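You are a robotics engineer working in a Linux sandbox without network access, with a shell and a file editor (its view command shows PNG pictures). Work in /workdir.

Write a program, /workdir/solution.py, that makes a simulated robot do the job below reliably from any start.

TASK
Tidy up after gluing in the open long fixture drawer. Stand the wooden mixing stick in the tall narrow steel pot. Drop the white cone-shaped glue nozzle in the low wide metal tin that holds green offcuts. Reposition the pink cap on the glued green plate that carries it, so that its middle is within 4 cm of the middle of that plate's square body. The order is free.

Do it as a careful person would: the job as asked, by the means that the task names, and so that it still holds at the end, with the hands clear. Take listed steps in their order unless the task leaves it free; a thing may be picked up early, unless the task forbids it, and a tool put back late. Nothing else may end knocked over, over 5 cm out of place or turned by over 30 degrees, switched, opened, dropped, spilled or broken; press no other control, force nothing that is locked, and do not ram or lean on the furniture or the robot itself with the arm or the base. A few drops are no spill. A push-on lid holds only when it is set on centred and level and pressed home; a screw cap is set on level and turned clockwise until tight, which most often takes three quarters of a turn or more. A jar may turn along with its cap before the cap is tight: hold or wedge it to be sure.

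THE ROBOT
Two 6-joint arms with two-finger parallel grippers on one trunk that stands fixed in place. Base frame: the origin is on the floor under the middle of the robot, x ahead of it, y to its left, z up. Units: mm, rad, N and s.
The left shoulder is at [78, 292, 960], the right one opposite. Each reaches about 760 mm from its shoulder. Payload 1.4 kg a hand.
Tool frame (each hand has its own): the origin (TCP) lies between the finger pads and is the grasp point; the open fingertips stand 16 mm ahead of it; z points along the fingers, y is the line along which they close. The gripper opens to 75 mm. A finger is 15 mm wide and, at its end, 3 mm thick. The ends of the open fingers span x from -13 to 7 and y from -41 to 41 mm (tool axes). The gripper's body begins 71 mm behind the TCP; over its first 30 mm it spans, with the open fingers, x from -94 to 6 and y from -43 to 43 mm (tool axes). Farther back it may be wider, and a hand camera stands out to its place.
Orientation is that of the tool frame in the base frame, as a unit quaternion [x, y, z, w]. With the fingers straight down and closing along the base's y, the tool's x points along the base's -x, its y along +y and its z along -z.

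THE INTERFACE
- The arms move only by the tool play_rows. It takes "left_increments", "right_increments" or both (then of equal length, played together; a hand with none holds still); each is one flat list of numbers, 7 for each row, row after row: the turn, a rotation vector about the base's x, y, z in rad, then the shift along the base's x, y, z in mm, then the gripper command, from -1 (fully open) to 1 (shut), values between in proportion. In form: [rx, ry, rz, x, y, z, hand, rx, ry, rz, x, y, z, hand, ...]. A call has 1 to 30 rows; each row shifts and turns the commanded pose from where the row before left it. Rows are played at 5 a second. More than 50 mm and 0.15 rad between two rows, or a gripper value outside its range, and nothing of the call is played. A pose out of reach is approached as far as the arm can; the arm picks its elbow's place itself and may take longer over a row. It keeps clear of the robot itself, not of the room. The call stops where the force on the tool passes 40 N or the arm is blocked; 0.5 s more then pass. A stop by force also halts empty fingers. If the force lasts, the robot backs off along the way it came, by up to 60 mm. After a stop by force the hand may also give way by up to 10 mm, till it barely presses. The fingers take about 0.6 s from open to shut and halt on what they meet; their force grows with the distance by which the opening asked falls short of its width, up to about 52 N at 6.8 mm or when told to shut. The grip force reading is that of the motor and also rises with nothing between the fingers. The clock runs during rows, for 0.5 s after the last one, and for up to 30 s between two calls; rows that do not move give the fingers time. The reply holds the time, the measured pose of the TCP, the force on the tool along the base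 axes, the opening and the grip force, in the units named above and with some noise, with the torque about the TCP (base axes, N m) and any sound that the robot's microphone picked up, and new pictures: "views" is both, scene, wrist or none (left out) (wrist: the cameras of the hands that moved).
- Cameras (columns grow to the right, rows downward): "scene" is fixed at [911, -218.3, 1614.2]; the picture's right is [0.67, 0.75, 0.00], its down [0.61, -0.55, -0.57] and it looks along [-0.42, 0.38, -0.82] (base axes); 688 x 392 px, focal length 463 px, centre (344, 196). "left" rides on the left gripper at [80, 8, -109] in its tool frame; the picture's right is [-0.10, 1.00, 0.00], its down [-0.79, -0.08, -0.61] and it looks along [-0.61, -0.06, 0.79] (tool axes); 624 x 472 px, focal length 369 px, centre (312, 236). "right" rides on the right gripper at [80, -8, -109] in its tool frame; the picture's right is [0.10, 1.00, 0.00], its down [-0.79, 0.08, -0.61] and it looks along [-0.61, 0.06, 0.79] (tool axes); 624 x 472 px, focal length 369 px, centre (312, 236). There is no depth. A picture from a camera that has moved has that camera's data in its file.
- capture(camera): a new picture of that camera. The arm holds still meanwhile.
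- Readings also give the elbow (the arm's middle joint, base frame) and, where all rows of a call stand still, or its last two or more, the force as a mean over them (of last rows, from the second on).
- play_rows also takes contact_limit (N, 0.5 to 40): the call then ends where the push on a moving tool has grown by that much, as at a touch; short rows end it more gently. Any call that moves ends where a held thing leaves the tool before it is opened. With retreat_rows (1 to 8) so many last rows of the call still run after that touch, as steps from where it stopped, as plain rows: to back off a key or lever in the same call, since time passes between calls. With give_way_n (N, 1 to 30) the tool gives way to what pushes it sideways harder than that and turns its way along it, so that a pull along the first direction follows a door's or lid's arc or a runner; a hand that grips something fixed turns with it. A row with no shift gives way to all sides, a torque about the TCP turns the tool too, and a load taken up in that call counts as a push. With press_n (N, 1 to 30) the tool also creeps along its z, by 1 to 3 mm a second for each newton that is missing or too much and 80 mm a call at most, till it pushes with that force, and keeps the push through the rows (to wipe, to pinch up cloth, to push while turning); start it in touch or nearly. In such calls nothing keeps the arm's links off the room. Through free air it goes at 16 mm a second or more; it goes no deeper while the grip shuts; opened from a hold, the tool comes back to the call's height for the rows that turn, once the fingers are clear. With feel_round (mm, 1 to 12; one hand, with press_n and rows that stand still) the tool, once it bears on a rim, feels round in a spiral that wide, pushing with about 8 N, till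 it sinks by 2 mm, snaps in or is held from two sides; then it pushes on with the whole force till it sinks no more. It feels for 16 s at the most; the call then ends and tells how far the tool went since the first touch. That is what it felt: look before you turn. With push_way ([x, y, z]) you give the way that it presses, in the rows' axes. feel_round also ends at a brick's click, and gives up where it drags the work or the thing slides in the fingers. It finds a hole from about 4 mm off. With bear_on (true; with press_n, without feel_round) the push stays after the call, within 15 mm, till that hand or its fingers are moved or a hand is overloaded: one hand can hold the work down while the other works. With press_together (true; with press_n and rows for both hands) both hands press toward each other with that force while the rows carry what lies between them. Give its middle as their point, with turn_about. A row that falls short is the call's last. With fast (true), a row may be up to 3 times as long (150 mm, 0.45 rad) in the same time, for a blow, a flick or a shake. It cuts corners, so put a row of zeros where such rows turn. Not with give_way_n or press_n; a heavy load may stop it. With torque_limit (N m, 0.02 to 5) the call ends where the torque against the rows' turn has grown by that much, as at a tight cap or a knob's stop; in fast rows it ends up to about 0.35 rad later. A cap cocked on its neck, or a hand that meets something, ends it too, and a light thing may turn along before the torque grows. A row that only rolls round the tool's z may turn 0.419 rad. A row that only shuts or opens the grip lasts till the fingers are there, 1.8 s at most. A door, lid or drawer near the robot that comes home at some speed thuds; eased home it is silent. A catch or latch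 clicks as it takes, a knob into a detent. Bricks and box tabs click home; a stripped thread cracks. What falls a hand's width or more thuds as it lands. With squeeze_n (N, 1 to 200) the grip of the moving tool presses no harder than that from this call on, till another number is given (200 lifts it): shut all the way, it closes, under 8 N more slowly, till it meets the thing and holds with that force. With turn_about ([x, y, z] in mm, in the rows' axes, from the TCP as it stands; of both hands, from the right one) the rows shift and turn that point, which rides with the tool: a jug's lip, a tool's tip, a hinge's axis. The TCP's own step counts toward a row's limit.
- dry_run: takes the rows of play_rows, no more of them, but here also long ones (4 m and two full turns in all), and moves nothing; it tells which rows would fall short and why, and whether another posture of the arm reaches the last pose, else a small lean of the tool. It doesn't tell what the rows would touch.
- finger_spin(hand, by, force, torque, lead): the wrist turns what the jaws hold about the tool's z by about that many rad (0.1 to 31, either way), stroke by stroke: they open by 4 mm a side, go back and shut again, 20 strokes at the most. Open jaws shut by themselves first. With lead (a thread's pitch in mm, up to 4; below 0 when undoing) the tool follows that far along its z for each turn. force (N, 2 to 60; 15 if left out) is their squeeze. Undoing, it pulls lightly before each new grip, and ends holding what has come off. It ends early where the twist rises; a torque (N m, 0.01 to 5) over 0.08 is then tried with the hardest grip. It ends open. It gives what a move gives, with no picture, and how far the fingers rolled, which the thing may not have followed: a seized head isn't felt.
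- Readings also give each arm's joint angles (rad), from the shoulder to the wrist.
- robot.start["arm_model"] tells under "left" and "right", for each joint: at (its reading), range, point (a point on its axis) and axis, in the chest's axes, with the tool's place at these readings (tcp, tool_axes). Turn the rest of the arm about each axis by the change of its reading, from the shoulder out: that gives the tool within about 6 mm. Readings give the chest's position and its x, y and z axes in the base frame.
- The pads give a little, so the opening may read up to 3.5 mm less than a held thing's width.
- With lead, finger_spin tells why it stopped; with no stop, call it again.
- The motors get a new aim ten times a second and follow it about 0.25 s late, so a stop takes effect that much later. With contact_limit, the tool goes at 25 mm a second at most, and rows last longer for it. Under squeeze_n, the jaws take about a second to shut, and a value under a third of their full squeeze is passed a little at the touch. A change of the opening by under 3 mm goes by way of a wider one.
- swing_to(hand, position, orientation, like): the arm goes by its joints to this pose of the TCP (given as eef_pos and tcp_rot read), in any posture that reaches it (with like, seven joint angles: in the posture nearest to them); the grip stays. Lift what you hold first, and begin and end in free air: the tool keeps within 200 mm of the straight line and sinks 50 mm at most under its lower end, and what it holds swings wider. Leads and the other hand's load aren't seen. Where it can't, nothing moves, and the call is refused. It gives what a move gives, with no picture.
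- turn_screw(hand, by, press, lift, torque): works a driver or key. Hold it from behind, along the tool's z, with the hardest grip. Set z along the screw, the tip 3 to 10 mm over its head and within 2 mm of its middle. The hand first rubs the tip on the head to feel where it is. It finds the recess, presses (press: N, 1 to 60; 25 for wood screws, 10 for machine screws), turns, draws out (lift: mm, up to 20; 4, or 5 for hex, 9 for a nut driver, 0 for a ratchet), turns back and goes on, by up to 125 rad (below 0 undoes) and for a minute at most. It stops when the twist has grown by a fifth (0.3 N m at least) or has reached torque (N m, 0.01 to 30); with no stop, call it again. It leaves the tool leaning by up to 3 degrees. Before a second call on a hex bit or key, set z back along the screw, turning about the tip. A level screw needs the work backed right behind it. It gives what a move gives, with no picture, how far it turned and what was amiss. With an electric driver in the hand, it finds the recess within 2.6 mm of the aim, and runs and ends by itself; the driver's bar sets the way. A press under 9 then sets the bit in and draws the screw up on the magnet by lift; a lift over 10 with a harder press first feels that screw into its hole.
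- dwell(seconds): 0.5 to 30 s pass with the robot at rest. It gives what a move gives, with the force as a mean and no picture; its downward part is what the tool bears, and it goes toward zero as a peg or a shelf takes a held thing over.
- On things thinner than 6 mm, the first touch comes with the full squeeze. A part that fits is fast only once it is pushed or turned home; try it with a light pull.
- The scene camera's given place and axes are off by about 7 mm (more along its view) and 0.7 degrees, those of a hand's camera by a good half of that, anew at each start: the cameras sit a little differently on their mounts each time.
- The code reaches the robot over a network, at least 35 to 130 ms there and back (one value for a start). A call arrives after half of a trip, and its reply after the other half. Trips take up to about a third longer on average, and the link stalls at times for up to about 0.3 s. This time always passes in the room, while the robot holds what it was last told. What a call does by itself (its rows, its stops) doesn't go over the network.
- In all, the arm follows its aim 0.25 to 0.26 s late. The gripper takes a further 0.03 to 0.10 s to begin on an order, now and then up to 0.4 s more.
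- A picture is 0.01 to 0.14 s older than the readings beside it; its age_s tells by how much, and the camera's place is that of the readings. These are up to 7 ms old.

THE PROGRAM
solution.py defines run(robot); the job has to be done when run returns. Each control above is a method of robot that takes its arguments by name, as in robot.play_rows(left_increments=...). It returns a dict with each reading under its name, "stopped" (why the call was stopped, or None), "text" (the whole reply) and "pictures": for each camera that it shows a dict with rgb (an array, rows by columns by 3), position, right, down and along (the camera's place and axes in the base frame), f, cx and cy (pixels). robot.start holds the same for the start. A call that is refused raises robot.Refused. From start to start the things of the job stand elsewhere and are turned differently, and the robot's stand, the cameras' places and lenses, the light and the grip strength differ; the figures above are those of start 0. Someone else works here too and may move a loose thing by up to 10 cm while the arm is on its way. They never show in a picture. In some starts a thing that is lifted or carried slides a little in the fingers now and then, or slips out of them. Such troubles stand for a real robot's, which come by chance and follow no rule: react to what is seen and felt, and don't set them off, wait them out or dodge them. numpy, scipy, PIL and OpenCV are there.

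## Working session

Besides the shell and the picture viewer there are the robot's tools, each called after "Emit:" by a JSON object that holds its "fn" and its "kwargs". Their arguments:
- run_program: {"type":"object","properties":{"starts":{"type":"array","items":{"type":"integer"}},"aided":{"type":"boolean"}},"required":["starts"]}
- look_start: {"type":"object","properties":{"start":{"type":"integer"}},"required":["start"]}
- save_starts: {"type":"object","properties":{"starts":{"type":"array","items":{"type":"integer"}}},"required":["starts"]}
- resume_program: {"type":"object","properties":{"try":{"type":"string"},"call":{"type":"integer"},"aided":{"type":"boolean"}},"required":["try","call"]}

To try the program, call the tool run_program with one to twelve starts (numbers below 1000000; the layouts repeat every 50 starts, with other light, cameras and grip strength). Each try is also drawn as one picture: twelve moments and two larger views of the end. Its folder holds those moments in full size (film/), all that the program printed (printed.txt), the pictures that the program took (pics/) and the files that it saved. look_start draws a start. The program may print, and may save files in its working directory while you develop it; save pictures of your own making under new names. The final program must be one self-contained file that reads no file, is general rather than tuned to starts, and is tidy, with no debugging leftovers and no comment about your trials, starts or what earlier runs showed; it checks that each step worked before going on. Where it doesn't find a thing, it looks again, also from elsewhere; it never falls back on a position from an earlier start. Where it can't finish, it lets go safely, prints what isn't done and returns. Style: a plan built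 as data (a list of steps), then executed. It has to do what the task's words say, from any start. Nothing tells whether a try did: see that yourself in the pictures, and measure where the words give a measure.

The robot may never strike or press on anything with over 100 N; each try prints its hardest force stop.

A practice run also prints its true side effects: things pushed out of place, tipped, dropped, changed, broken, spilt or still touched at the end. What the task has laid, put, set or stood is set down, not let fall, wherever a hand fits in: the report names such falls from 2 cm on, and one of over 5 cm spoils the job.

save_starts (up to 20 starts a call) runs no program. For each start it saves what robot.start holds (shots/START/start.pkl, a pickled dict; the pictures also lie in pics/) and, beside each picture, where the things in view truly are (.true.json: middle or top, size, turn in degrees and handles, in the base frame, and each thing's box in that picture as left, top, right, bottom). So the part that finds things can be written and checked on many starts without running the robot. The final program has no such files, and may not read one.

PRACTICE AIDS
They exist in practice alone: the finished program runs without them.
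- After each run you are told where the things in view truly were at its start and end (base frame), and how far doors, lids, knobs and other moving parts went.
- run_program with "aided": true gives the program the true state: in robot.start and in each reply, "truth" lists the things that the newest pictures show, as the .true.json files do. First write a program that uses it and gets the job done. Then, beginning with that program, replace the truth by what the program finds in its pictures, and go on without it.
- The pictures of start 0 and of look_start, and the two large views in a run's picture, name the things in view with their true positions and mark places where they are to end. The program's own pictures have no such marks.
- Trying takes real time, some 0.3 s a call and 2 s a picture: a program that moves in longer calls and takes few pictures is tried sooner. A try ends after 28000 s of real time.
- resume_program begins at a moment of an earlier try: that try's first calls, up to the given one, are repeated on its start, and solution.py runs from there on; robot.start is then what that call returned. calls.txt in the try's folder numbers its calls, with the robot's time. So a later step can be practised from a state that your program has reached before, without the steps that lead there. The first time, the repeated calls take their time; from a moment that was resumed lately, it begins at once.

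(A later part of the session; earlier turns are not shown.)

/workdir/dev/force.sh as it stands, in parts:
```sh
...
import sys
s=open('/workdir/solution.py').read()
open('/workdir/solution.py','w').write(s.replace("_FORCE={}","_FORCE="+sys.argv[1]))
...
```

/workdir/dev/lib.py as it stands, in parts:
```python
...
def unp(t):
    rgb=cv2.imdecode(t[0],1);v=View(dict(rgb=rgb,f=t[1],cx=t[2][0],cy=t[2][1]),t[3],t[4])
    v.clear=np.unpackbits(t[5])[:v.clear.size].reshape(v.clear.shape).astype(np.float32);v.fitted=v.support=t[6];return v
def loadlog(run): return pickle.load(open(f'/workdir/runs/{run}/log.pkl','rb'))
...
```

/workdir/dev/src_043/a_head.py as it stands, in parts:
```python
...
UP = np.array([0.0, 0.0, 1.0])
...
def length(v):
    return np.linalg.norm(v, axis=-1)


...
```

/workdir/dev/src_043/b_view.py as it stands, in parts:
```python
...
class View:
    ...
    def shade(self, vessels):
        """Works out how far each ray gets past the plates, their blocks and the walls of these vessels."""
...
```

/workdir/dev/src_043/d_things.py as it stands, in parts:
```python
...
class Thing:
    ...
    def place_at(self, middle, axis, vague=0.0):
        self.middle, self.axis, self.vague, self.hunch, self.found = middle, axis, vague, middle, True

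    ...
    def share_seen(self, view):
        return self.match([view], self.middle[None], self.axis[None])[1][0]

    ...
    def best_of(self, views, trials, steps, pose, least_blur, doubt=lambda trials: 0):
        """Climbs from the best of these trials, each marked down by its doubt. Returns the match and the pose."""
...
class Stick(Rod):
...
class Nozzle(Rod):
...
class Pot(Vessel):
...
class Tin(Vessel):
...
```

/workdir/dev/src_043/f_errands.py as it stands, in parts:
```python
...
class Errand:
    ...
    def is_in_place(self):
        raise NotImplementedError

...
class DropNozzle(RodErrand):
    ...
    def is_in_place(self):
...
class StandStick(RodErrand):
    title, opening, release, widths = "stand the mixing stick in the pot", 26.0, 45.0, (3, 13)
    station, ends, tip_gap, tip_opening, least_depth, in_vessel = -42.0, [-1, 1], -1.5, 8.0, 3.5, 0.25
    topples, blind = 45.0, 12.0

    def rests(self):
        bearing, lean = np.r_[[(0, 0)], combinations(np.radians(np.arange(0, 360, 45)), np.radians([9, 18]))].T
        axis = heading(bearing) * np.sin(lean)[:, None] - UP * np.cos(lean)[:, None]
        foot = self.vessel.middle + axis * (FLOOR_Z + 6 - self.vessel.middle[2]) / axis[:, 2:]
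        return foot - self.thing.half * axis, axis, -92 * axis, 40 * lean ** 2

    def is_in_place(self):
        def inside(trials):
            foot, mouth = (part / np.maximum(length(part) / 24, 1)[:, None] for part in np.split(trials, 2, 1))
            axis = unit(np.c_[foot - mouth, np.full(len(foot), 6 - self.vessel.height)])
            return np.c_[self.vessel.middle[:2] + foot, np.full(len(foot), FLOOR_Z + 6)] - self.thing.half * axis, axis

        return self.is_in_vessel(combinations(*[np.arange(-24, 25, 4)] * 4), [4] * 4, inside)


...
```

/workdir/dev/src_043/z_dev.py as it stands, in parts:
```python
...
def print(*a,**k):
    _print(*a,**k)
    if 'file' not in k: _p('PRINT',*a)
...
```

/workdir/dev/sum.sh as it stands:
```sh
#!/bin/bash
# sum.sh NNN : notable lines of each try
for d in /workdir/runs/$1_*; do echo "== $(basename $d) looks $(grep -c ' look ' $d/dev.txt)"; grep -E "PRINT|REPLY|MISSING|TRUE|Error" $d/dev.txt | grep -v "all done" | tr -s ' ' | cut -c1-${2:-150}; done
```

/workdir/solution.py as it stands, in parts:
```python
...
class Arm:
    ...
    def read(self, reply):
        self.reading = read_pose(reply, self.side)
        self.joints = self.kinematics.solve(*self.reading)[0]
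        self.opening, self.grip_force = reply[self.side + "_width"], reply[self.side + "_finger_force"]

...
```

Emit:
{"fn": "run_program", "kwargs": {"starts": [502,505,509,516,521,533], "aided": true}}

```text
start 502: the program ran to its end; ended at 258 s after 93 calls; force stops 0; side effects: none; picture: runs/044_start502/film.png
truly, at the start (base frame, mm): mixing stick middle [482.0, 20.0, 808.0], turned -45.0 degrees; stick pot middle [391.0, 74.0, 797.0], turned -58.0 degrees; glue nozzle middle [445.0, 160.0, 767.0], turned -45.0 degrees; scrap tin middle [586.0, 286.0, 785.0], turned -120.0 degrees; pink cap middle [618.0, 132.0, 815.0], turned -45.0 degrees; glued right-hand green plate middle [583.0, 13.0, 805.0], turned -45.0 degrees; short fixture drawer middle [485.0, -498.0, 750.0], slid to 0.0 (shut 0.0, open 420.0); glued left-hand green plate middle [594.0, -571.0, 805.0], turned -45.0 degrees; sprue offcut middle [577.0, 271.0, 779.0], turned -120.0 degrees; sprue offcut middle [577.0, 302.0, 779.0], turned -120.0 degrees; sprue offcut middle [604.0, 286.0, 779.0], turned -120.0 degrees; long fixture drawer middle [627.0, 244.0, 752.0], slid to 420.0 (shut 0.0, open 420.0)
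truly, at the end (base frame, mm): mixing stick middle [405.0, 84.0, 831.0], turned -66.0 degrees; stick pot middle [391.0, 74.0, 797.0], turned -58.0 degrees; glue nozzle middle [585.0, 287.0, 789.0], turned -79.0 degrees; scrap tin middle [586.0, 286.0, 785.0], turned -120.0 degrees; pink cap middle [612.0, 40.0, 815.0], turned -78.0 degrees; glued right-hand green plate middle [584.0, 12.0, 805.0], turned -45.0 degrees; sprue offcut middle [577.0, 271.0, 779.0], turned -120.0 degrees; long fixture drawer middle [627.0, 244.0, 752.0], slid to 420.0 (shut 0.0, open 420.0); short fixture drawer middle [485.0, -498.0, 750.0], slid to 0.0 (shut 0.0, open 420.0); glued left-hand green plate middle [594.0, -571.0, 805.0], turned -45.0 degrees; glued left-hand green plate middle [878.0, 307.0, 805.0], turned -45.0 degrees
truly, parts that move: short fixture drawer slides from 0 (shut) to 420 (open) mm: 0 at the start, 0 to 0 on the way, 0 at the end; long fixture drawer slides from 0 (shut) to 420 (open) mm: 420 at the start, 420 to 420 on the way, 420 at the end
all done

start 505: the program ran to its end; ended at 264 s after 94 calls; force stops 0; side effects: none; picture: runs/044_start505/film.png
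truly, at the start (base frame, mm): mixing stick middle [552.0, 20.0, 808.0], turned -45.0 degrees; stick pot middle [422.0, 98.0, 797.0], turned 111.0 degrees; glue nozzle middle [516.0, 160.0, 767.0], turned -45.0 degrees; scrap tin middle [613.0, 247.0, 785.0], turned -34.0 degrees; pink cap middle [688.0, 132.0, 815.0], turned -45.0 degrees; glued right-hand green plate middle [654.0, 13.0, 805.0], turned -45.0 degrees; rubber stamp middle [230.0, -605.0, 799.0], turned -40.0 degrees; short fixture drawer middle [556.0, -498.0, 750.0], slid to 0.0 (shut 0.0, open 420.0); sprue offcut middle [597.0, 239.0, 779.0], turned -34.0 degrees; sprue offcut middle [614.0, 265.0, 779.0], turned -34.0 degrees; ink pad middle [297.0, -700.0, 768.0], turned -45.0 degrees; sprue offcut middle [628.0, 237.0, 779.0], turned -34.0 degrees
truly, at the end (base frame, mm): mixing stick middle [438.0, 106.0, 831.0], turned 115.0 degrees; stick pot middle [422.0, 98.0, 797.0], turned 111.0 degrees; glue nozzle middle [610.0, 246.0, 789.0], turned -5.0 degrees; scrap tin middle [613.0, 247.0, 785.0], turned -34.0 degrees; pink cap middle [686.0, 39.0, 815.0], turned -62.0 degrees; glued right-hand green plate middle [655.0, 13.0, 805.0], turned -45.0 degrees; sprue offcut middle [597.0, 239.0, 779.0], turned -34.0 degrees; sprue offcut middle [628.0, 237.0, 779.0], turned -34.0 degrees; sprue offcut middle [615.0, 265.0, 779.0], turned -34.0 degrees; long fixture drawer middle [697.0, 244.0, 752.0], slid to 419.9 (shut 0.0, open 420.0); rubber stamp middle [230.0, -605.0, 799.0], turned -40.0 degrees; short fixture drawer middle [556.0, -498.0, 750.0], slid to 0.0 (shut 0.0, open 420.0); glued left-hand green plate middle [948.0, 307.0, 805.0], turned -45.0 degrees; ink pad middle [297.0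, -700.0, 768.0], turned -45.0 degrees
truly, parts that move: short fixture drawer slides from 0 (shut) to 420 (open) mm: 0 at the start, 0 to 0 on the way, 0 at the end; long fixture drawer slides from 0 (shut) to 420 (open) mm: 420 at the start, 419.9 to 420 on the way, 419.9 at the end
all done

start 509: the program ran to its end; ended at 287 s after 91 calls; force stops 0; side effects: none; picture: runs/044_start509/film.png
truly, at the start (base frame, mm): mixing stick middle [552.0, -50.0, 808.0], turned -45.0 degrees; stick pot middle [404.0, -13.0, 797.0], turned 79.0 degrees; glue nozzle middle [516.0, 89.0, 767.0], turned -45.0 degrees; scrap tin middle [699.0, 269.0, 785.0], turned -165.0 degrees; pink cap middle [688.0, 61.0, 815.0], turned -45.0 degrees; glued right-hand green plate middle [654.0, -58.0, 805.0], turned -45.0 degrees; short fixture drawer middle [556.0, -568.0, 750.0], slid to 0.0 (shut 0.0, open 420.0)
truly, at the end (base frame, mm): mixing stick middle [418.0, -2.0, 831.0], turned 133.0 degrees; stick pot middle [404.0, -13.0, 797.0], turned 79.0 degrees; glue nozzle middle [699.0, 267.0, 789.0], turned -44.0 degrees; scrap tin middle [699.0, 269.0, 785.0], turned -165.0 degrees; pink cap middle [681.0, -26.0, 815.0], turned -40.0 degrees; glued right-hand green plate middle [654.0, -57.0, 805.0], turned -45.0 degrees; long fixture drawer middle [697.0, 173.0, 752.0], slid to 420.0 (shut 0.0, open 420.0); sprue offcut middle [681.0, 264.0, 779.0], turned -165.0 degrees; sprue offcut middle [711.0, 256.0, 779.0], turned -165.0 degrees; sprue offcut middle [703.0, 287.0, 779.0], turned -165.0 degrees; glued left-hand green plate middle [948.0, 236.0, 805.0], turned -45.0 degrees; short fixture drawer middle [556.0, -568.0, 750.0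], slid to 0.0 (shut 0.0, open 420.0)
truly, parts that move: short fixture drawer slides from 0 (shut) to 420 (open) mm: 0 at the start, 0 to 0 on the way, 0 at the end; long fixture drawer slides from 0 (shut) to 420 (open) mm: 420 at the start, 420 to 420 on the way, 420 at the end
all done

start 516: the program ran to its end; ended at 283 s after 95 calls; force stops 0; side effects: none; picture: runs/044_start516/film.png
truly, at the start (base frame, mm): mixing stick middle [517.0, -15.0, 808.0], turned -45.0 degrees; stick pot middle [385.0, 44.0, 797.0], turned 115.0 degrees; glue nozzle middle [480.0, 125.0, 767.0], turned -45.0 degrees; scrap tin middle [646.0, 269.0, 785.0], turned 164.0 degrees; pink cap middle [653.0, 97.0, 815.0], turned -45.0 degrees; glued right-hand green plate middle [619.0, -23.0, 805.0], turned -45.0 degrees; short fixture drawer middle [520.0, -533.0, 750.0], slid to 0.0 (shut 0.0, open 420.0); ink pad middle [261.0, -736.0, 768.0], turned -45.0 degrees; glued left-hand green plate middle [629.0, -606.0, 805.0], turned -45.0 degrees
truly, at the end (base frame, mm): mixing stick middle [388.0, 41.0, 839.0], turned 98.0 degrees; stick pot middle [385.0, 44.0, 797.0], turned 115.0 degrees; scrap tin middle [646.0, 269.0, 785.0], turned 164.0 degrees; pink cap middle [654.0, 8.0, 815.0], turned -93.0 degrees; glued right-hand green plate middle [620.0, -23.0, 805.0], turned -45.0 degrees; long fixture drawer middle [662.0, 208.0, 752.0], slid to 419.8 (shut 0.0, open 420.0); glued left-hand green plate middle [913.0, 271.0, 805.0], turned -45.0 degrees; short fixture drawer middle [520.0, -533.0, 750.0], slid to 0.0 (shut 0.0, open 420.0); ink pad middle [261.0, -736.0, 768.0], turned -45.0 degrees; glued left-hand green plate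 middle [629.0, -606.0, 805.0], turned -45.0 degrees
truly, parts that move: short fixture drawer slides from 0 (shut) to 420 (open) mm: 0 at the start, 0 to 0 on the way, 0 at the end; long fixture drawer slides from 0 (shut) to 420 (open) mm: 420 at the start, 419.8 to 420 on the way, 419.8 at the end
all done

start 521: the program ran to its end; ended at 263 s after 98 calls; force stops 0; side effects: none; picture: runs/044_start521/film.png
truly, at the start (base frame, mm): mixing stick middle [588.0, -15.0, 808.0], turned -45.0 degrees; stick pot middle [470.0, 14.0, 797.0], turned 103.0 degrees; glue nozzle middle [551.0, 125.0, 767.0], turned -45.0 degrees; scrap tin middle [771.0, 333.0, 785.0], turned 178.0 degrees; pink cap middle [724.0, 97.0, 815.0], turned -45.0 degrees; glued right-hand green plate middle [689.0, -23.0, 805.0], turned -45.0 degrees
truly, at the end (base frame, mm): mixing stick middle [450.0, 13.0, 836.0], turned -32.0 degrees; stick pot middle [470.0, 14.0, 797.0], turned 103.0 degrees; glue nozzle middle [769.0, 331.0, 790.0], turned -34.0 degrees; scrap tin middle [769.0, 332.0, 785.0], turned 178.0 degrees; pink cap middle [719.0, 13.0, 815.0], turned -43.0 degrees; glued right-hand green plate middle [690.0, -23.0, 805.0], turned -45.0 degrees; long fixture drawer middle [733.0, 209.0, 752.0], slid to 420.0 (shut 0.0, open 420.0); sprue offcut middle [752.0, 332.0, 779.0], turned 178.0 degrees; sprue offcut middle [778.0, 316.0, 779.0], turned 178.0 degrees; rubber stamp middle [265.0, -640.0, 799.0], turned -40.0 degrees; glued left-hand green plate middle [984.0, 272.0, 805.0], turned -45.0 degrees
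truly, parts that move: long fixture drawer slides from 0 (shut) to 420 (open) mm: 420 at the start, 420 to 420 on the way, 420 at the end
all done

start 533: the program ran to its end; ended at 246 s after 93 calls; force stops 0; side effects: none; picture: runs/044_start533/film.png
truly, at the start (base frame, mm): mixing stick middle [517.0, -15.0, 808.0], turned -45.0 degrees; stick pot middle [387.0, 65.0, 797.0], turned 162.0 degrees; glue nozzle middle [480.0, 125.0, 767.0], turned -45.0 degrees; scrap tin middle [582.0, 236.0, 785.0], turned 71.0 degrees; pink cap middle [653.0, 97.0, 815.0], turned -45.0 degrees; glued right-hand green plate middle [619.0, -22.0, 805.0], turned -45.0 degrees; sprue offcut middle [564.0, 232.0, 779.0], turned 71.0 degrees; sprue offcut middle [594.0, 222.0, 779.0], turned 71.0 degrees; sprue offcut middle [588.0, 253.0, 779.0], turned 71.0 degrees
truly, at the end (base frame, mm): mixing stick middle [385.0, 82.0, 831.0], turned -83.0 degrees; stick pot middle [387.0, 65.0, 797.0], turned 162.0 degrees; glue nozzle middle [576.0, 236.0, 789.0], turned -119.0 degrees; scrap tin middle [582.0, 236.0, 785.0], turned 71.0 degrees; pink cap middle [653.0, 3.0, 815.0], turned -49.0 degrees; glued right-hand green plate middle [619.0, -23.0, 805.0], turned -45.0 degrees; sprue offcut middle [588.0, 252.0, 779.0], turned 71.0 degrees; long fixture drawer middle [662.0, 209.0, 752.0], slid to 420.0 (shut 0.0, open 420.0); glued left-hand green plate middle [913.0, 272.0, 805.0], turned -45.0 degrees; rubber stamp middle [195.0, -640.0, 799.0], turned -40.0 degrees; short fixture drawer middle [520.0, -533.0, 750.0], slid to 0.0 (shut 0.0, open 420.0)
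truly, parts that move: short fixture drawer slides from 0 (shut) to 420 (open) mm: 0 at the start, 0 to 0 on the way, 0 at the end; long fixture drawer slides from 0 (shut) to 420 (open) mm: 420 at the start, 420 to 420 on the way, 420 at the end
all done
```

```bash
cd /workdir; dev/sum.sh 044 140; grep -h "is_in_vessel" runs/044_start516/dev.txt runs/044_start521/dev.txt; ls runs/044_start516 runs/044_start516/film
```

```text
== 044_start502 looks 18
== 044_start505 looks 16
[ 74 214] TRUE moved mixing stick [ -77.3 -105.6 808. ] -> [ -74.5 -104.2 809. ] [-0. -1. 0.]
== 044_start509 looks 17
[ 73 240] TRUE moved mixing stick [ -76.4 -105.1 808. ] -> [ -73.5 -103.7 809. ] [-0. -1. -0.]
== 044_start516 looks 19
[ 7 26] TRUE moved pink cap [-60.3 70.2 815. ] -> [-70.9 14.4 815. ] [0. 0. 1.]
[ 17 96] MISSING ['pink cap']
== 044_start521 looks 18
[ 12 54] TRUE moved pink cap [-60.1 70.4 815. ] -> [ 2.8 58.4 815. ] [0. 0. 1.]
[ 17 86] MISSING ['pink cap']
[ 28 112] TRUE moved glue nozzle [-202.2 -32.1 767. ] -> [-205.1 -34.9 769. ] [ 0.1 -1. -0.1]
== 044_start533 looks 16
[ 50 151] TRUE moved pink cap [-60.3 70.2 815. ] -> [-58.9 73. 815. ] [0. 0. 1.]
[ 43  154]     is_in_vessel glue nozzle 2 0.18 err [ 0.5  2.6 -1.5] 11deg 1.5s
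[ 93  276]     is_in_vessel mixing stick 2 0.30 err [-13.3  23.    1.9] 3deg 0.4s
[ 42  143]     is_in_vessel glue nozzle 2 0.36 err [-1.5 -3.   1.6] 11deg 1.4s
[ 95  257]     is_in_vessel mixing stick 2 0.53 err [-1.8 -3.5  4.3] 26deg 0.3s
runs/044_start516:
calls.txt
dev.txt
film
film.png
fric.pkl
log.pkl
pics
printed.txt
solution.py

runs/044_start516/film:
00_0s.png
01_19s.png
02_28s.png
03_73s.png
04_96s.png
05_118s.png
06_139s.png
07_167s.png
08_188s.png
09_220s.png
10_252s.png
11_283s.png
```

View /workdir/runs/044_start516/film.png

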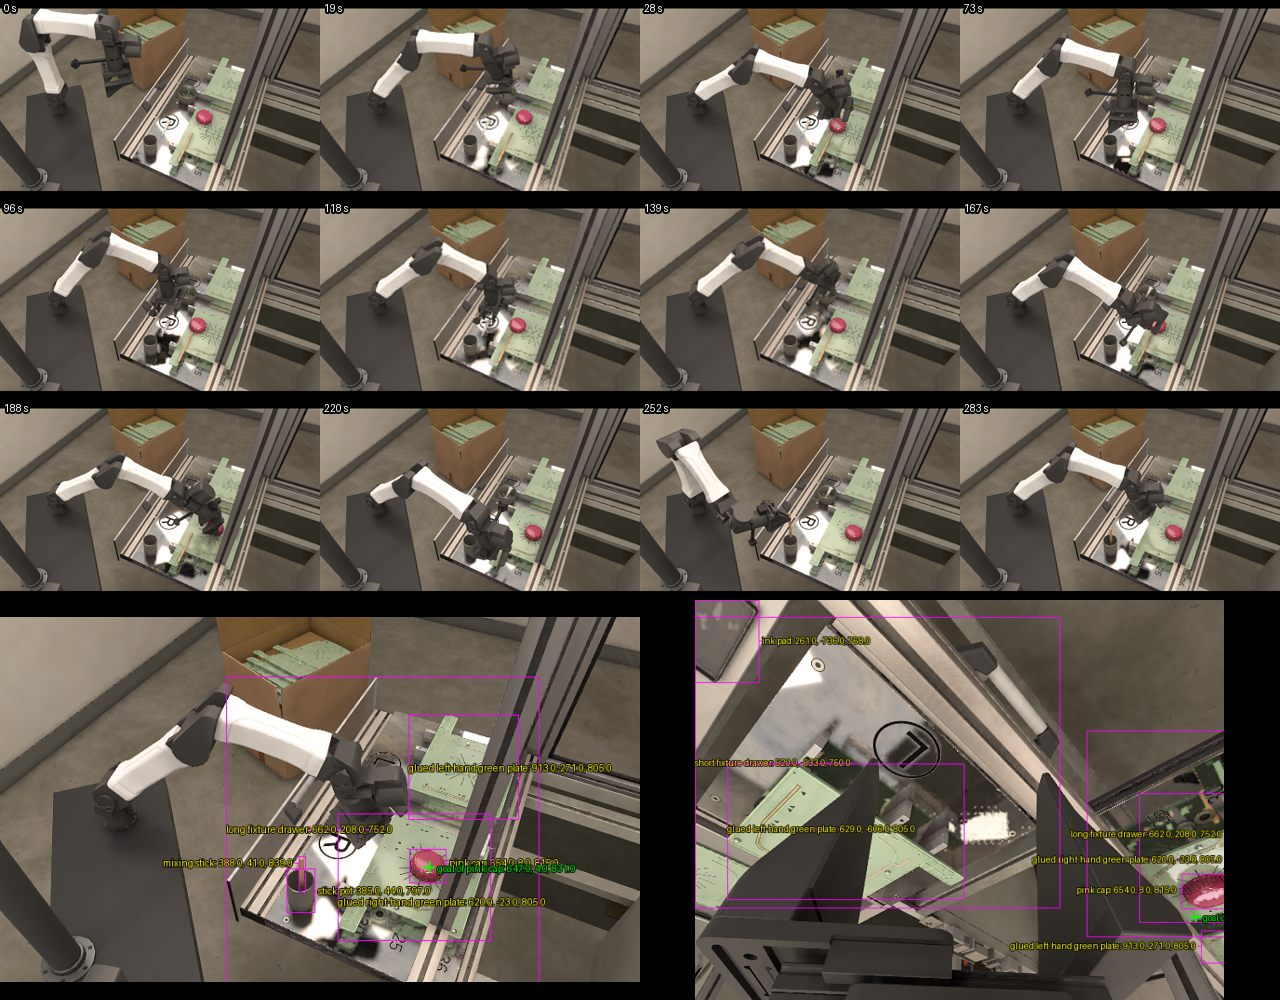

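```bash
cd /workdir/dev && cat lib.py | head -70; ls
```

```text
import sys,glob; sys.path.insert(0,'/workdir/dev')
exec(''.join(open(f).read() for f in sorted(glob.glob('/workdir/src/[a-y]_*.py'))))
from common import truth,start,RW,origin,zoom,save,grid,pickle,json
np.set_printoptions(precision=2,suppress=True,linewidth=220)
def viewW(pic,o):
    v=View(pic);v.place=RW.T@(v.place-o);v.axes=RW.T@v.axes;return v
def mark(im,uv,col=(255,0,0),k=1,r=1):
    for a in np.reshape(uv,(-1,2)):
        if abs(a).max()<3000: cv2.circle(im,tuple((a*k).astype(int).tolist()),r,col,-1)
NAMES={'mixing stick':'mixing stick','glue nozzle':'glue nozzle','pink cap':'pink cap','steel pot':'stick pot','scrap tin':'scrap tin'}
def packv(v): return (v.rgb,v.focal,v.centre,v.place,v.axes,v.clear.astype(np.uint8))
def unpackv(t):
    v=View(dict(rgb=t[0],f=t[1],cx=t[2][0],cy=t[2][1]),t[3],t[4]);v.clear=t[5].astype(np.float32);return v
def trueW(s,name): return RW.T@(np.array(truth(s)[NAMES[name]]['centre'])-origin(s))

def unp(t):
    rgb=cv2.imdecode(t[0],1);v=View(dict(rgb=rgb,f=t[1],cx=t[2][0],cy=t[2][1]),t[3],t[4])
    v.clear=np.unpackbits(t[5])[:v.clear.size].reshape(v.clear.shape).astype(np.float32);v.fitted=v.support=t[6];return v
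def loadlog(run): return pickle.load(open(f'/workdir/runs/{run}/log.pkl','rb'))
CLS={c.name:c for c in(Pot,Tin,Cap,Stick,Nozzle)}
def outline(th,m,a):
    if isinstance(th,Rod): return m+np.linspace(-th.half,th.half,9)[:,None]*a
    return m+a*th.height/2+th.ring(a[None],24)[0]*(th.radius-(3 if isinstance(th,Cap) else 0))
def draw(e,k=0,z=1):
    v=unp(e['views'][k]);im=cv2.resize(v.rgb,None,fx=z,fy=z,interpolation=cv2.INTER_CUBIC)
    P=plate_edges(v)[0];P=P[(P-v.place)@v.axes[:,2]>30];mark(im,v.pixel(P),(255,255,0),z)
    for n,c in CLS.items():
        if NAMES[n] in e['truth']:
            m,a=e['truth'][NAMES[n]];mark(im,v.pixel(outline(c(),m,a if issubclass(c,Rod) or a[2]>0 else -a)),(0,255,255),z)
    return im
CC.pkl
a.png
b.png
c1.py
c2.py
c3.py
c4.py
c5.py
c6.py
c_007_start1.png
c_008_start0.png
c_008_start2.png
c_008_start20.png
c_008_start3.png
cal.pkl
capmap.py
common.py
core0.py
dragmap.py
drop.sh
ed.py
f1.py
f10.py
f11.py
f2.py
f3.py
f4.py
f5.py
f6.py
f7.py
f8.py
f9.py
force.sh
g1.py
h1.py
h10.py
h2.py
h3.py
h4.py
h5.py
h6.py
h7.py
h8.py
h9.py
j1.py
j10.py
j11.py
j12.py
j13.py
j2.py
j3.py
j4.py
j5.py
j6.py
j7.py
j8.py
j9.py
k1.py
k2.py
k3.py
k4.py
k5.py
k6.py
k7.py
k8.py
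kin.py
lg.sh
lib.py
m0.png
m1.png
m1.txt
m2.txt
mc.py
mc2.py
mock.py
o1.txt
o2.txt
plan0.py
reg.py
replay.py
rp.py
sh.py
src_041
src_043
src_old
starts.pkl
sum.sh
sw.py
sw2.py
sw3.py
t1.py
t2.py
t3.py
t4.py
t5.py
t6.py
t7.py
t8.py
tab.py
views_007_start1.pkl
views_008_start0.pkl
views_008_start2.pkl
views_008_start20.pkl
views_008_start3.pkl
vl.py
w1.py
w2.py
w3.py
w4.py
w5.py
x1.py
x2.py
x3.py
x4.py
xarm.py
xlib.py
```

```bash
cd /workdir/dev && cat > neg.py <<'Q'
from lib import *
import os,types
class B:
    def __init__(s): s.pot,s.tin,s.stick,s.nozzle=Pot(),Tin(),Stick(),Nozzle()
runs=sorted(os.path.basename(d) for p in sys.argv[1:] for d in glob.glob('/workdir/runs/%s_*'%p) if os.path.exists(d+'/log.pkl'))
res={'stick':[[],[]],'nozzle':[[],[]]}
for run in runs:
    try: L=loadlog(run)
    except Exception: continue
    for key,E,tn,vn in(('stick',StandStick,'mixing stick','stick pot'),('nozzle',DropNozzle,'glue nozzle','scrap tin')):
        done=0
        for i,e in enumerate(L):
            if e['held'] or tn not in e['truth'] or vn not in e['truth'] or i<3: continue
            b=B();th,ve=(b.stick,b.pot) if key=='stick' else (b.nozzle,b.tin)
            m=e['est'][ve.name][0]
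            if m is None or length(m-e['truth'][vn][0])>6: continue
            ve.place_at(m,UP);inside=length((e['truth'][tn][0]-m)[:2])<30
            v=unp(e['views'][0])
            if ve.share_seen(v)<.8 or length(v.place-m)>380 or (m-v.place)[2]>-.6*length(m-v.place): continue
            views=[v,unp(e['views'][1])]
            for w in views: w.shade([ve])
            er=E(b,th,ve)
            er.is_in_vessel=lambda trials,steps,ins:th.best_of(views,trials,steps,ins,th.slack+.5)[0]
            res[key][int(inside)].append((round(float(er.is_in_place()),2),run[4:],i));done+=not inside
            if done>=2 and not inside and key=='nozzle': break
for k,(n,p) in res.items():
    print(k,'empty',len(n),sorted(n)[-6:]);print(k,'full',len(p),sorted(p)[:6],np.median([x[0] for x in p] or [0]))
Q
export OMP_NUM_THREADS=1 OPENBLAS_NUM_THREADS=1; (python neg.py 037 043 > /tmp/a.txt 2>&1 & python neg.py 041 044 > /tmp/b.txt 2>&1; wait); cat /tmp/a.txt /tmp/b.txt
```

```text
stick empty 36 [(0.16, 'start281', 4), (0.17, 'start478', 4), (0.18, 'start260', 4), (0.18, 'start263', 4), (0.18, 'start276', 4), (0.21, 'start265', 4)]
stick full 16 [(0.48, 'start281', 14), (0.5, 'start253', 21), (0.5, 'start451', 22), (0.59, 'start501', 22), (0.62, 'start276', 16), (0.63, 'start265', 16)] 0.645
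nozzle empty 18 [(0.04, 'start451', 5), (0.04, 'start451', 6), (0.04, 'start501', 6), (0.05, 'start251', 5), (0.06, 'start253', 4), (0.07, 'start273', 5)]
nozzle full 10 [(0.16, 'start258', 8), (0.17, 'start260', 7), (0.21, 'start263', 8), (0.22, 'start281', 8), (0.28, 'start284', 8), (0.28, 'start478', 8)] 0.28
stick empty 24 [(0.16, 'start409', 5), (0.16, 'start421', 8), (0.16, 'start533', 4), (0.17, 'start418', 4), (0.17, 'start436', 4), (0.19, 'start502', 7)]
stick full 18 [(0.2, 'start403', 16), (0.3, 'start516', 17), (0.43, 'start436', 23), (0.49, 'start439', 14), (0.53, 'start521', 16), (0.54, 'start401', 24)] 0.635
nozzle empty 16 [(0.04, 'start421', 6), (0.04, 'start423', 5), (0.04, 'start423', 6), (0.04, 'start437', 5), (0.04, 'start502', 5), (0.06, 'start436', 6)]
nozzle full 13 [(0.17, 'start403', 10), (0.17, 'start516', 11), (0.18, 'start409', 8), (0.18, 'start505', 15), (0.19, 'start509', 9), (0.24, 'start439', 8)] 0.25
```

```bash
cd /workdir && sed -i 's/-42.0, \[-1, 1\], -1.5, 8.0, 3.5, 0.25/-42.0, [-1, 1], -1.5, 8.0, 3.5, 0.28/' src/f_errands.py && cat src/b_view.py && ./build.sh final && python - <<'Q'
import ast,re,collections
s=open('/workdir/solution.py').read()
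t=ast.parse(s)
names=collections.Counter(re.findall(r'[A-Za-z_]\w*',re.sub(r'""".*?"""','',s,flags=re.S)))
defs=set()
for n in ast.walk(t):
    if isinstance(n,(ast.FunctionDef,ast.ClassDef)): defs.add(n.name)
    if isinstance(n,ast.Name) and isinstance(n.ctx,ast.Store): defs.add(n.id)
    if isinstance(n,ast.Attribute) and isinstance(n.ctx,ast.Store): defs.add(n.attr)
    if isinstance(n,ast.alias): defs.add((n.asname or n.name).split('.')[0])
print('once:',[d for d in defs if names[d]<2])
loads={n.attr for n in ast.walk(t) if isinstance(n,ast.Attribute) and isinstance(n.ctx,ast.Load)}
print('attrs never read:',{n.attr for n in ast.walk(t) if isinstance(n,ast.Attribute) and isinstance(n.ctx,ast.Store)}-loads)
for f in ast.walk(t):
    if isinstance(f,ast.FunctionDef):
        st={n.id for n in ast.walk(f) if isinstance(n,ast.Name) and isinstance(n.ctx,ast.Store)}|{a.arg for a in f.args.args}
        ld={n.id for n in ast.walk(f) if isinstance(n,ast.Name) and isinstance(n.ctx,ast.Load)}
        u=st-ld-{'_','self'}
        if u: print('unused in',f.name,u)
L=[len(l) for l in s.split('\n')];print('longest',sorted(L)[-8:],sum(x>120 for x in L),sum(x>130 for x in L))
print(re.findall(r'.*(?:truth|open\(|pickle|TODO|debug|start \d|trial run).*',s))
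Q
```

```text
# ---------------------------------------------------------------- pictures

def ramp(value, low, high):
    return np.clip((value - low) / (high - low), 0, 1).astype(np.float32)


class View:
    """A picture, with its camera's place and axes (right, down, along) and the parts that are hidden."""

    def __init__(self, picture, place=None, axes=None):
        self.rgb = np.asarray(picture["rgb"])
        self.focal, self.centre = picture["f"], np.array([picture["cx"], picture["cy"]], float)
        self.place = np.array(picture["position"], float) if place is None else place
        self.axes = np.array([picture["right"], picture["down"], picture["along"]]).T if axes is None else axes
        self.clear = np.ones(self.rgb.shape[:2], np.float32)
        self.depth = np.full_like(self.clear, 3000)
        self.joints, self.support = None, 0

    def pixel(self, points):
        local = (points - self.place) @ self.axes
        return local[..., :2] / np.maximum(local[..., 2:], 1.0) * self.focal + self.centre

    def shift(self, change):
        """Turns and shifts the camera by a little, in its own axes."""
        self.place, self.axes = self.place + self.axes @ change[3:], self.axes @ turn(change[:3])

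    @staticmethod
    def sample(image, pixels):
        flat = np.clip(pixels.reshape(-1, 2) - 0.5, -9, 9999).astype(np.float32)
        padded = np.resize(flat, (len(flat) // 1024 + 1, 1024, 2))
        values = cv2.remap(image, padded, None, cv2.INTER_LINEAR).reshape((-1,) + image.shape[2:])
        return values[:len(flat)].reshape(pixels.shape[:-1] + image.shape[2:])

    def at(self, image, points):
        return self.sample(image, self.pixel(points))

    def hide(self, corners, border):
        hull = cv2.convexHull(np.clip(self.pixel(corners), -5000, 5000).astype(np.int32))
        cv2.fillConvexPoly(self.clear, hull, 0)
        cv2.polylines(self.clear, [hull], True, 0, 2 * border)

    def hide_balls(self, middles, radii):
        for pixel, size in zip(self.pixel(middles), radii * self.focal / length(middles - self.place)):
            cv2.circle(self.clear, np.clip(pixel, -5000, 5000).astype(int).tolist(), int(size) + 2, 0, -1)

    @cached_property
    def colour(self):
        """The picture without its colour cast."""
        image = self.rgb.astype(np.float32)
        logs = np.log(image[(image.max(-1) < 235) & (image.min(-1) > 20)])
        cast = np.exp(-np.median(logs - logs.mean(-1, keepdims=True), 0))
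        return image * (cast + (1 - cast) * ramp(image.min(-1, keepdims=True), 215, 245))

    @cached_property
    def green(self):
        r, g, b = np.moveaxis(self.colour, -1, 0)
        excess = g - 0.7 * r - 0.3 * b
        bright = g[(excess > 12) & (g > 70)]
        usual = np.median(bright) if len(bright) > 200 else 150
        glare = ramp(b, 225, 245) * (1 - ramp(g - b, 0, 5))
        return ramp(excess / usual, 0, 0.09) * ramp(g / usual, 0.5, 1.0) * (1 - glare)

    @cached_property
    def pink(self):
        r, g, b = np.moveaxis(self.colour, -1, 0)
        return ramp((r - g) / (r + 30), 0.05, 0.3) * ramp((b - g) / (r + 30), -0.02, 0.06)

    @cached_property
    def wood(self):
        r, g, b = np.moveaxis(self.colour, -1, 0)
        return ramp((r - b) / (r + 30), 0.05, 0.3) * ramp((r - g) / (r + 30), -0.04, 0.08) * ramp(g - b, 0, 12)

    @cached_property
    def light(self):
        return np.log(self.colour.mean(-1) + 15)

    @cached_property
    def tint(self):
        return np.ptp(self.colour, axis=-1) / (self.colour.max(-1) + 15)

    @cached_property
    def white(self):
        return ramp(self.light - np.median(self.light), -0.1, 0.4) * (1 - ramp(self.tint, 0.08, 0.16)) * (1 - self.green)

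    @cached_property
    def near_green(self):
        r, g, b = np.moveaxis(cv2.blur(self.colour, (2, 2)), -1, 0)
        return cv2.dilate(ramp((g - np.maximum(r, b)) / (g + 20), 0.04, 0.09), np.ones((5, 5), np.uint8))

    def shade(self, vessels):
        """Works out how far each ray gets past the plates, their blocks and the walls of these vessels."""
        rays = (combinations(*map(np.arange, self.clear.shape))[:, ::-1] + 0.5 - self.centre) / self.focal
        rays = unit(np.c_[rays, np.ones(len(rays))] @ self.axes.T)
        depth = (PLATE_Z - self.place[2]) / np.minimum(rays[:, 2], -1e-3)
        level = self.place + rays * depth[:, None]
        depth[(ground_at(level) == FLOOR_Z) & (box_distance(level - 6 * UP, BLOCKS) > 0)] = 3000
        for vessel in vessels:
            offset, flat = (vessel.middle - self.place)[:2], dot(rays[:, :2], rays[:, :2]) + 1e-9
            nearest = rays[:, :2] @ offset / flat
            square = nearest ** 2 - (offset @ offset - vessel.radius ** 2) / flat
            for side in (-1, 1):
                hit = nearest + side * np.sqrt(np.maximum(square, 0))
                depth = np.where((square > 0) & (hit < depth) & (self.place[2] + hit * rays[:, 2] < vessel.top), hit, depth)
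        self.depth = cv2.erode(depth.reshape(self.clear.shape).astype(np.float32), np.ones((3, 3), np.uint8))

    def seen(self, pixels, distances):
        """Whether things at these pixels and distances are in sight."""
        return self.sample(self.clear, pixels) * (self.sample(self.depth, pixels) > distances - 6)


def plate_edges(view):
    """Points along the plates' outlines as this camera sees them, with the way along and the way out."""
    points, along = [], []
    for plate in PLATES:
        for a, b in zip(plate, np.roll(plate, -1, 0)):
            steps = np.arange(7, length(b - a) - 6, 7)[:, None]
            points += [(*p, PLATE_Z) for p in a + unit(b - a) * steps]
            along += [(*unit(b - a), 0)] * len(steps)
    points, along = np.array(points), np.array(along)
    out = np.cross(UP, along)
    points[dot(view.place - points, out) > 0, 2] -= 2
    return points, along, out


def edge_probes(view, field, edges, reach, strict):
    """For each edge point near the part in sight: how its pixel moves outward with the camera, how steeply the
    field falls at the returned steps along its normal, and where it goes on. If strict, mere lines don't count."""
    points, along, out = edges
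    ahead = (points - view.place) @ view.axes[:, 2] > 50
    points, along, out = points[ahead], along[ahead], out[ahead]
    pixels, local = view.pixel(points), (points - view.place) @ view.axes
    normal = unit(view.pixel(points + along) - pixels)[:, ::-1] * [1, -1]
    normal *= np.sign(dot(view.pixel(points + out) - pixels, normal))[:, None]
    pull = np.c_[normal, -dot(normal, local[:, :2] / local[:, 2:])] * view.focal / local[:, 2:]
    steps = np.arange(-reach - 5, reach + 28, 0.25)
    probes = pixels[:, None] + normal[:, None] * steps[:, None]
    values = view.sample(field, probes)
    clear = (minimum_filter1d(view.sample(view.clear, probes), 17, axis=1) > 0.99) & (abs(steps) <= reach)
    fall = np.clip(-10 * gaussian_filter1d(values, 4, axis=1, order=1), 0, 1.2) * clear
    fall *= 1 - strict * ramp(np.roll(uniform_filter1d(values, 97, axis=1), -60, 1), 0.2, 0.5)
    goes_on = strict * ramp(np.roll(minimum_filter1d(values, 25, axis=1), -8, 1), 0.4, 0.8) * clear
    used = clear.any(1)
    return np.c_[np.cross(pull, local), -pull][used], steps, fall[used], goes_on[used]


def fit_camera(view, field, edges, spread, strict=True):
    """Moves the view's camera so that the edges lie where the field falls off.
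    spread is the covariance of that move beforehand. Returns the move, its covariance afterwards
    and the number of points that support it, or None if the edges don't fit."""
    before, firmness, chance = (view.place, view.axes), np.linalg.inv(spread), np.random.default_rng(0)
    slope, steps, fall, goes_on = edge_probes(view, field, edges, 90, strict)
    if len(slope) < 15:
        return None
    worth = np.minimum(fall, 0.6) - 0.3 * goes_on
    elite = chance.multivariate_normal(np.zeros(6), 1.5 * spread, 8000)
    needed = np.interp(np.median((elite @ slope.T).std(0)), [8, 20], [15, 45])
    for _ in range(10):
        width = max(np.median((elite @ slope.T).std(0)) / 3, 1)
        trials = np.r_[elite, chance.multivariate_normal(elite.mean(0), 1.5 * np.cov(elite.T), 2500)]
        index = np.clip((trials @ slope.T - steps[0]) * 4 + 0.5, 0, len(steps) - 1).astype(int)
        gain = maximum_filter1d(worth, int(8 * width) + 1, axis=1)[np.arange(len(slope)), index]
        elite = trials[np.argsort(0.2 * dot(trials @ firmness, trials) - gain.sum(1))[:120]]
    move = elite[0]
    for reach in (6, 4, 2.5):
        view.shift(move)
        slope, steps, fall, goes_on = edge_probes(view, field, edges, reach, strict)
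        view.place, view.axes = before
        best = (fall * np.exp(-0.25 * (steps / reach) ** 2)).argmax(1)
        found = fall.max(1, initial=0) > 0.25
        slope, wanted = slope[found], steps[best][found] + slope[found] @ move
        for _ in range(5):
            weight = 0.3 / (1 + (slope @ move - wanted) ** 2)
            left = np.linalg.inv(slope.T * weight @ slope + firmness)
            move = left @ (slope.T * weight @ wanted)
    support = (abs(slope @ move - wanted) < 1.5).sum() - 2 * goes_on[:, abs(steps).argmin()].sum()
    if support < max(needed, 0.4 * len(found)) or move @ firmness @ move > 45:
        return None
    view.shift(move)
    return move, left, support


def find_drawer(picture, strict):
    """The drawer's origin and axes in the base frame, and the camera's place and axes in the drawer's frame,
    from the plates and the cap; None if they aren't seen."""
    view, cell, low, size, half = View(picture), 6.0, np.array([-400.0, -1300.0]), 440, 110
    ground = low + cell * combinations(np.arange(size), np.arange(size))
    points = np.c_[ground, np.full(len(ground), PLATE_Z)]
    field = view.at(np.maximum(view.green, view.pink) - 0.3, points).reshape(size, size)
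    pink = view.at(view.pink, points).reshape(size, size)
    best, origin, axes = 0.15, None, None
    for yaw in np.radians(np.arange(-120, 120, 3)):
        shape = np.zeros((2 * half + 1, 2 * half + 1), np.float32)
        for plate in PLATES:
            corners = plate @ turn(UP * yaw)[:2, :2].T / cell + half
            cv2.fillPoly(shape, [np.round(corners[:, ::-1] * 16).astype(np.int32)], 1, shift=4)
        pattern = (3 * shape - 2 * cv2.dilate(shape, np.ones((9, 9), np.uint8))) / shape.sum()
        scores = cv2.matchTemplate(field, pattern, cv2.TM_CCORR)
        scores *= ramp(cv2.matchTemplate(pink, shape, cv2.TM_CCORR) * cell ** 2, 500, 1800)
        at = np.r_[low + cell * (np.array(np.unravel_index(scores.argmax(), scores.shape)) + half), 0]
        if scores.max() > best and at @ heading(yaw) > 0:
            best, origin, axes = scores.max(), at, turn(UP * yaw)
    if origin is None:
        return None
    given = View(picture)
    view.place, view.axes = (view.place - origin) @ axes, axes.T @ view.axes
    hide_overhead(view)
    if not fit_camera(view, view.green, plate_edges(view), fixed_camera_spread(view, 0.03, 6), strict):
        return None
    axes = turn(UP * turn_between(view.axes, given.axes)[2])
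    ray = given.axes @ view.axes.T @ (UP * PLATE_Z - view.place)
    return given.place + ray * (PLATE_Z - given.place[2]) / ray[2] - UP * PLATE_Z, axes, view.place, view.axes


def fixed_camera_spread(view, yaw, shift):
    """The covariance of a fixed camera's pose, when the drawer's is known to this yaw and shift."""
    ways = np.array([np.r_[UP, np.cross(UP, view.place)] * yaw, [0, 0, 0, shift, 0, 0], [0, 0, 0, 0, shift, 0]])
    ways = (ways.reshape(3, 2, 3) @ view.axes).reshape(3, 6)
    return ways.T @ ways + np.diag([0.01, 0.01, 0.01, 4, 4, 8]) ** 2


def hide_overhead(view):
    for box in OVERHEAD:
        corners = combinations(*box.T)
        slices = np.concatenate([np.linspace(a, b, 12) for a in corners for b in corners])
        ahead = slices[(slices - view.place) @ view.axes[:, 2] > 60]
        if len(ahead):
            view.hide(ahead, 3)


1544 solution.py
once: ['run']
attrs never read: set()
unused in lying {'spots'}
unused in distance {'points'}
unused in evidence {'blur', 'view', 'axis', 'middle'}
unused in likely {'views'}
unused in likely {'views'}
unused in likely {'views'}
longest [132, 132, 132, 133, 133, 137, 138, 139] 41 11
[]
```

```bash
cd /workdir && cp solution.py /tmp/before.py && awk 'length>120{print FILENAME":"FNR":"$0}' src/[a-y]_*.py | sed 's/^src\///'
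```

```text
a_head.py:26:PINS = np.array([[(x - 5, y - 5, PLATE_Z), (x + 5, y + 5, PLATE_Z + 10)] for x, y in (NUB, (-22, -110), (94, -110), (94, 99))])
b_view.py:83:        return ramp(self.light - np.median(self.light), -0.1, 0.4) * (1 - ramp(self.tint, 0.08, 0.16)) * (1 - self.green)
b_view.py:103:                depth = np.where((square > 0) & (hit < depth) & (self.place[2] + hit * rays[:, 2] < vessel.top), hit, depth)
c_arm.py:8:FINGER_BALLS = np.array([(x, side, z, r) for z, side, r, xs in [(0, 3.5, 3.5, (3, -6, -16)), (-15, 5.5, 5.5, (1, -12, -26)),
c_arm.py:9:                                                              (-30, 8, 8, (-1, -20, -38)), (-50, 12, 12, (-5, -30, -55, -78))]
c_arm.py:15:FINGER_OUTLINE = np.array([[(-9, -0.4, 11), (-35, 0.8, -21)], [(5, 4.3, 12), (6, 6.8, -4)], [(6, 8.7, -12), (6, 17.7, -34)]])
c_arm.py:69:        links = np.stack([elbow, (2 * elbow + wrist) / 3, (elbow + 2 * wrist) / 3, wrist, centre, centre + 62 * ahead], -2)
c_arm.py:120:        return (place - self.origin) @ self.axes + errors[..., FOOT] + rest[..., 3:], turn(rest[..., :3]) @ self.axes.T @ axes
c_arm.py:132:        """Balls that cover the load (given in the tool's frame), the fingers but for their tips, the hand and the links."""
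c_arm.py:163:        self.errors, self.spread = self.errors * LASTING, self.spread * np.outer(LASTING, LASTING) + np.diag(USUAL_ERRORS * ~LASTING) ** 2
c_arm.py:169:        """Works the errors out afresh, beginning with the newest view, and keeps that if the views fit it clearly better."""
c_arm.py:217:            reply = self.robot.play_rows(**{self.side + "_increments": np.ravel(rows[first:first + 30]).tolist()}, **options)
c_arm.py:225:        """Goes straight by the joints through these readings, by at most pace mm a row, and learns from where it ends."""
d_things.py:68:        return self.best_of(views, spots, self.step * np.r_[1, 1, 0.03, [0.03] * len(slopes)], self.lying, self.slack + 0.8)
d_things.py:71:        """The best match at rest close to where it was, or pushed along its length, where it would still match in part."""
d_things.py:149:            wood = sum(view.at(field, middle + station * axis) for view, field in zip(views, fields) for station in stations)
d_things.py:234:        return np.hypot(length((points - self.middle)[..., :2]) - self.radius + 1, np.maximum(points[..., 2] - self.top, 0)) - 1
e_bench.py:5:SURVEY = np.array([(-130, -90, 790), (-130, 160, 790), (-150, 20, 780), (-140, 300, 790), (-20, 0, 800), (-200, -120, 770)], float)
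e_bench.py:22:        reply = self.robot.play_rows(**{side + "_increments": [0, 0, 0, *(target - self.hands[side]) / rows, -1] * rows}, **options)
e_bench.py:62:        return (np.concatenate([self.distance(tips, without, tip_boxes), self.distance(rest, without)], -1) - radii).min(-1)
e_bench.py:236:            match, *found = thing.best_of([view], trials, steps, slipped, thing.slack + 0.5, lambda trials: 0.006 * length(trials / steps))
f_errands.py:17:    axes = frames(thing_axes[which], [0.6, 0.8, 0.01]) @ turn(UP * spin[:, None] * np.pi / 12) @ frames(hold[1], [0, 1, 0]).T
f_errands.py:43:        return self.thing.taken_from and not self.bench.held and (not self.vessel or self.vessel.found) and self.is_in_place()
f_errands.py:68:        costs, before = self.rate(places, axes, ways[which], costs[which] + self.blind * (1 - ramp(facing, 0.3, 0.55)), self.release)
f_errands.py:83:            hold = (self.thing.middle - places[index]) @ axes[index] * [1, 0, 1], unit(thing_axes[index] @ axes[index] * [1, 0, 1])
f_errands.py:174:        sought = [thing for thing in (self.vessel, self.thing) if thing in bench.loose_things() and (self.tried or not thing.found)]
f_errands.py:218:        ground = np.where(gripped[:, 2] > PLATE_Z, np.maximum(ground_at(gripped), ground_at(self.thing.middle)), FLOOR_Z)
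f_errands.py:235:            match, middle, axis = self.thing.best_of(views + bench.views[1:], trials, steps, inside, self.thing.slack + 0.5)
f_errands.py:251:        lane = tip[:, None] + apply(turn(UP * bearing[:, None])[:, None], combinations([-16, -11, -6], [-5, 0, 5], [8, 18]))
f_errands.py:252:        offcuts = np.min([np.where(view.seen(view.pixel(lane), length(lane - view.place)) > 0.5, view.at(view.near_green, lane), 1)
f_errands.py:254:        return tip - self.thing.half * axis, axis, np.tile(62 * UP, (len(pitch), 1)), 12 * (pitch - 0.7) + 12 * offcuts.mean(1)
f_errands.py:262:            return np.c_[self.vessel.middle[:2] + offset, height], heading(trials[:, 3]) * np.cos(pitch) - UP * np.sin(pitch)
f_errands.py:295:        """The fingers may stop short of the cap's middle to be in reach, or keep high to pass over the nub, at some risk."""
f_errands.py:296:        bearing, side, tilt, kind = combinations(np.radians(np.arange(-75, 121, 5)), [-1, 1], np.radians(np.r_[5:50:5, 50:76:2]),
f_errands.py:307:        gaps = np.min([np.full(len(spots), 99)] + [thing.distance(middles) - self.thing.radius for thing in self.bench.loose_things()
f_errands.py:325:        return not cap.found or length(cap.middle[:2]) < errand.near or errand.rate(*errand.grasps()[:4], OPEN)[0].min() < 25
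f_errands.py:328:        """The best stroke, in the form of a put, and the poses along it; the cost includes that of the later put in the pot."""
f_errands.py:330:        bearing, curve, slope = combinations(np.radians(np.arange(45, 91, 7.5)), np.radians([0, 15, 30, 45]), np.radians([10, 16, 22])).T
f_errands.py:335:        places, axes, which = poses_for(hold, caps[0] + UP - (cap.radius + 3) * push + (20 - self.thing.half) * axis, axis)
f_errands.py:340:        costs, before = self.rate_paths(np.r_[stroke[::-1], np.linspace(places, places + ways, 4)], np.r_[turned[::-1], [axes] * 4],
g_plan.py:13:            *(Step(errand.title, errand.carry_out, errand.is_done, False, errand.recover, errand.give_up) for errand in errands),
```

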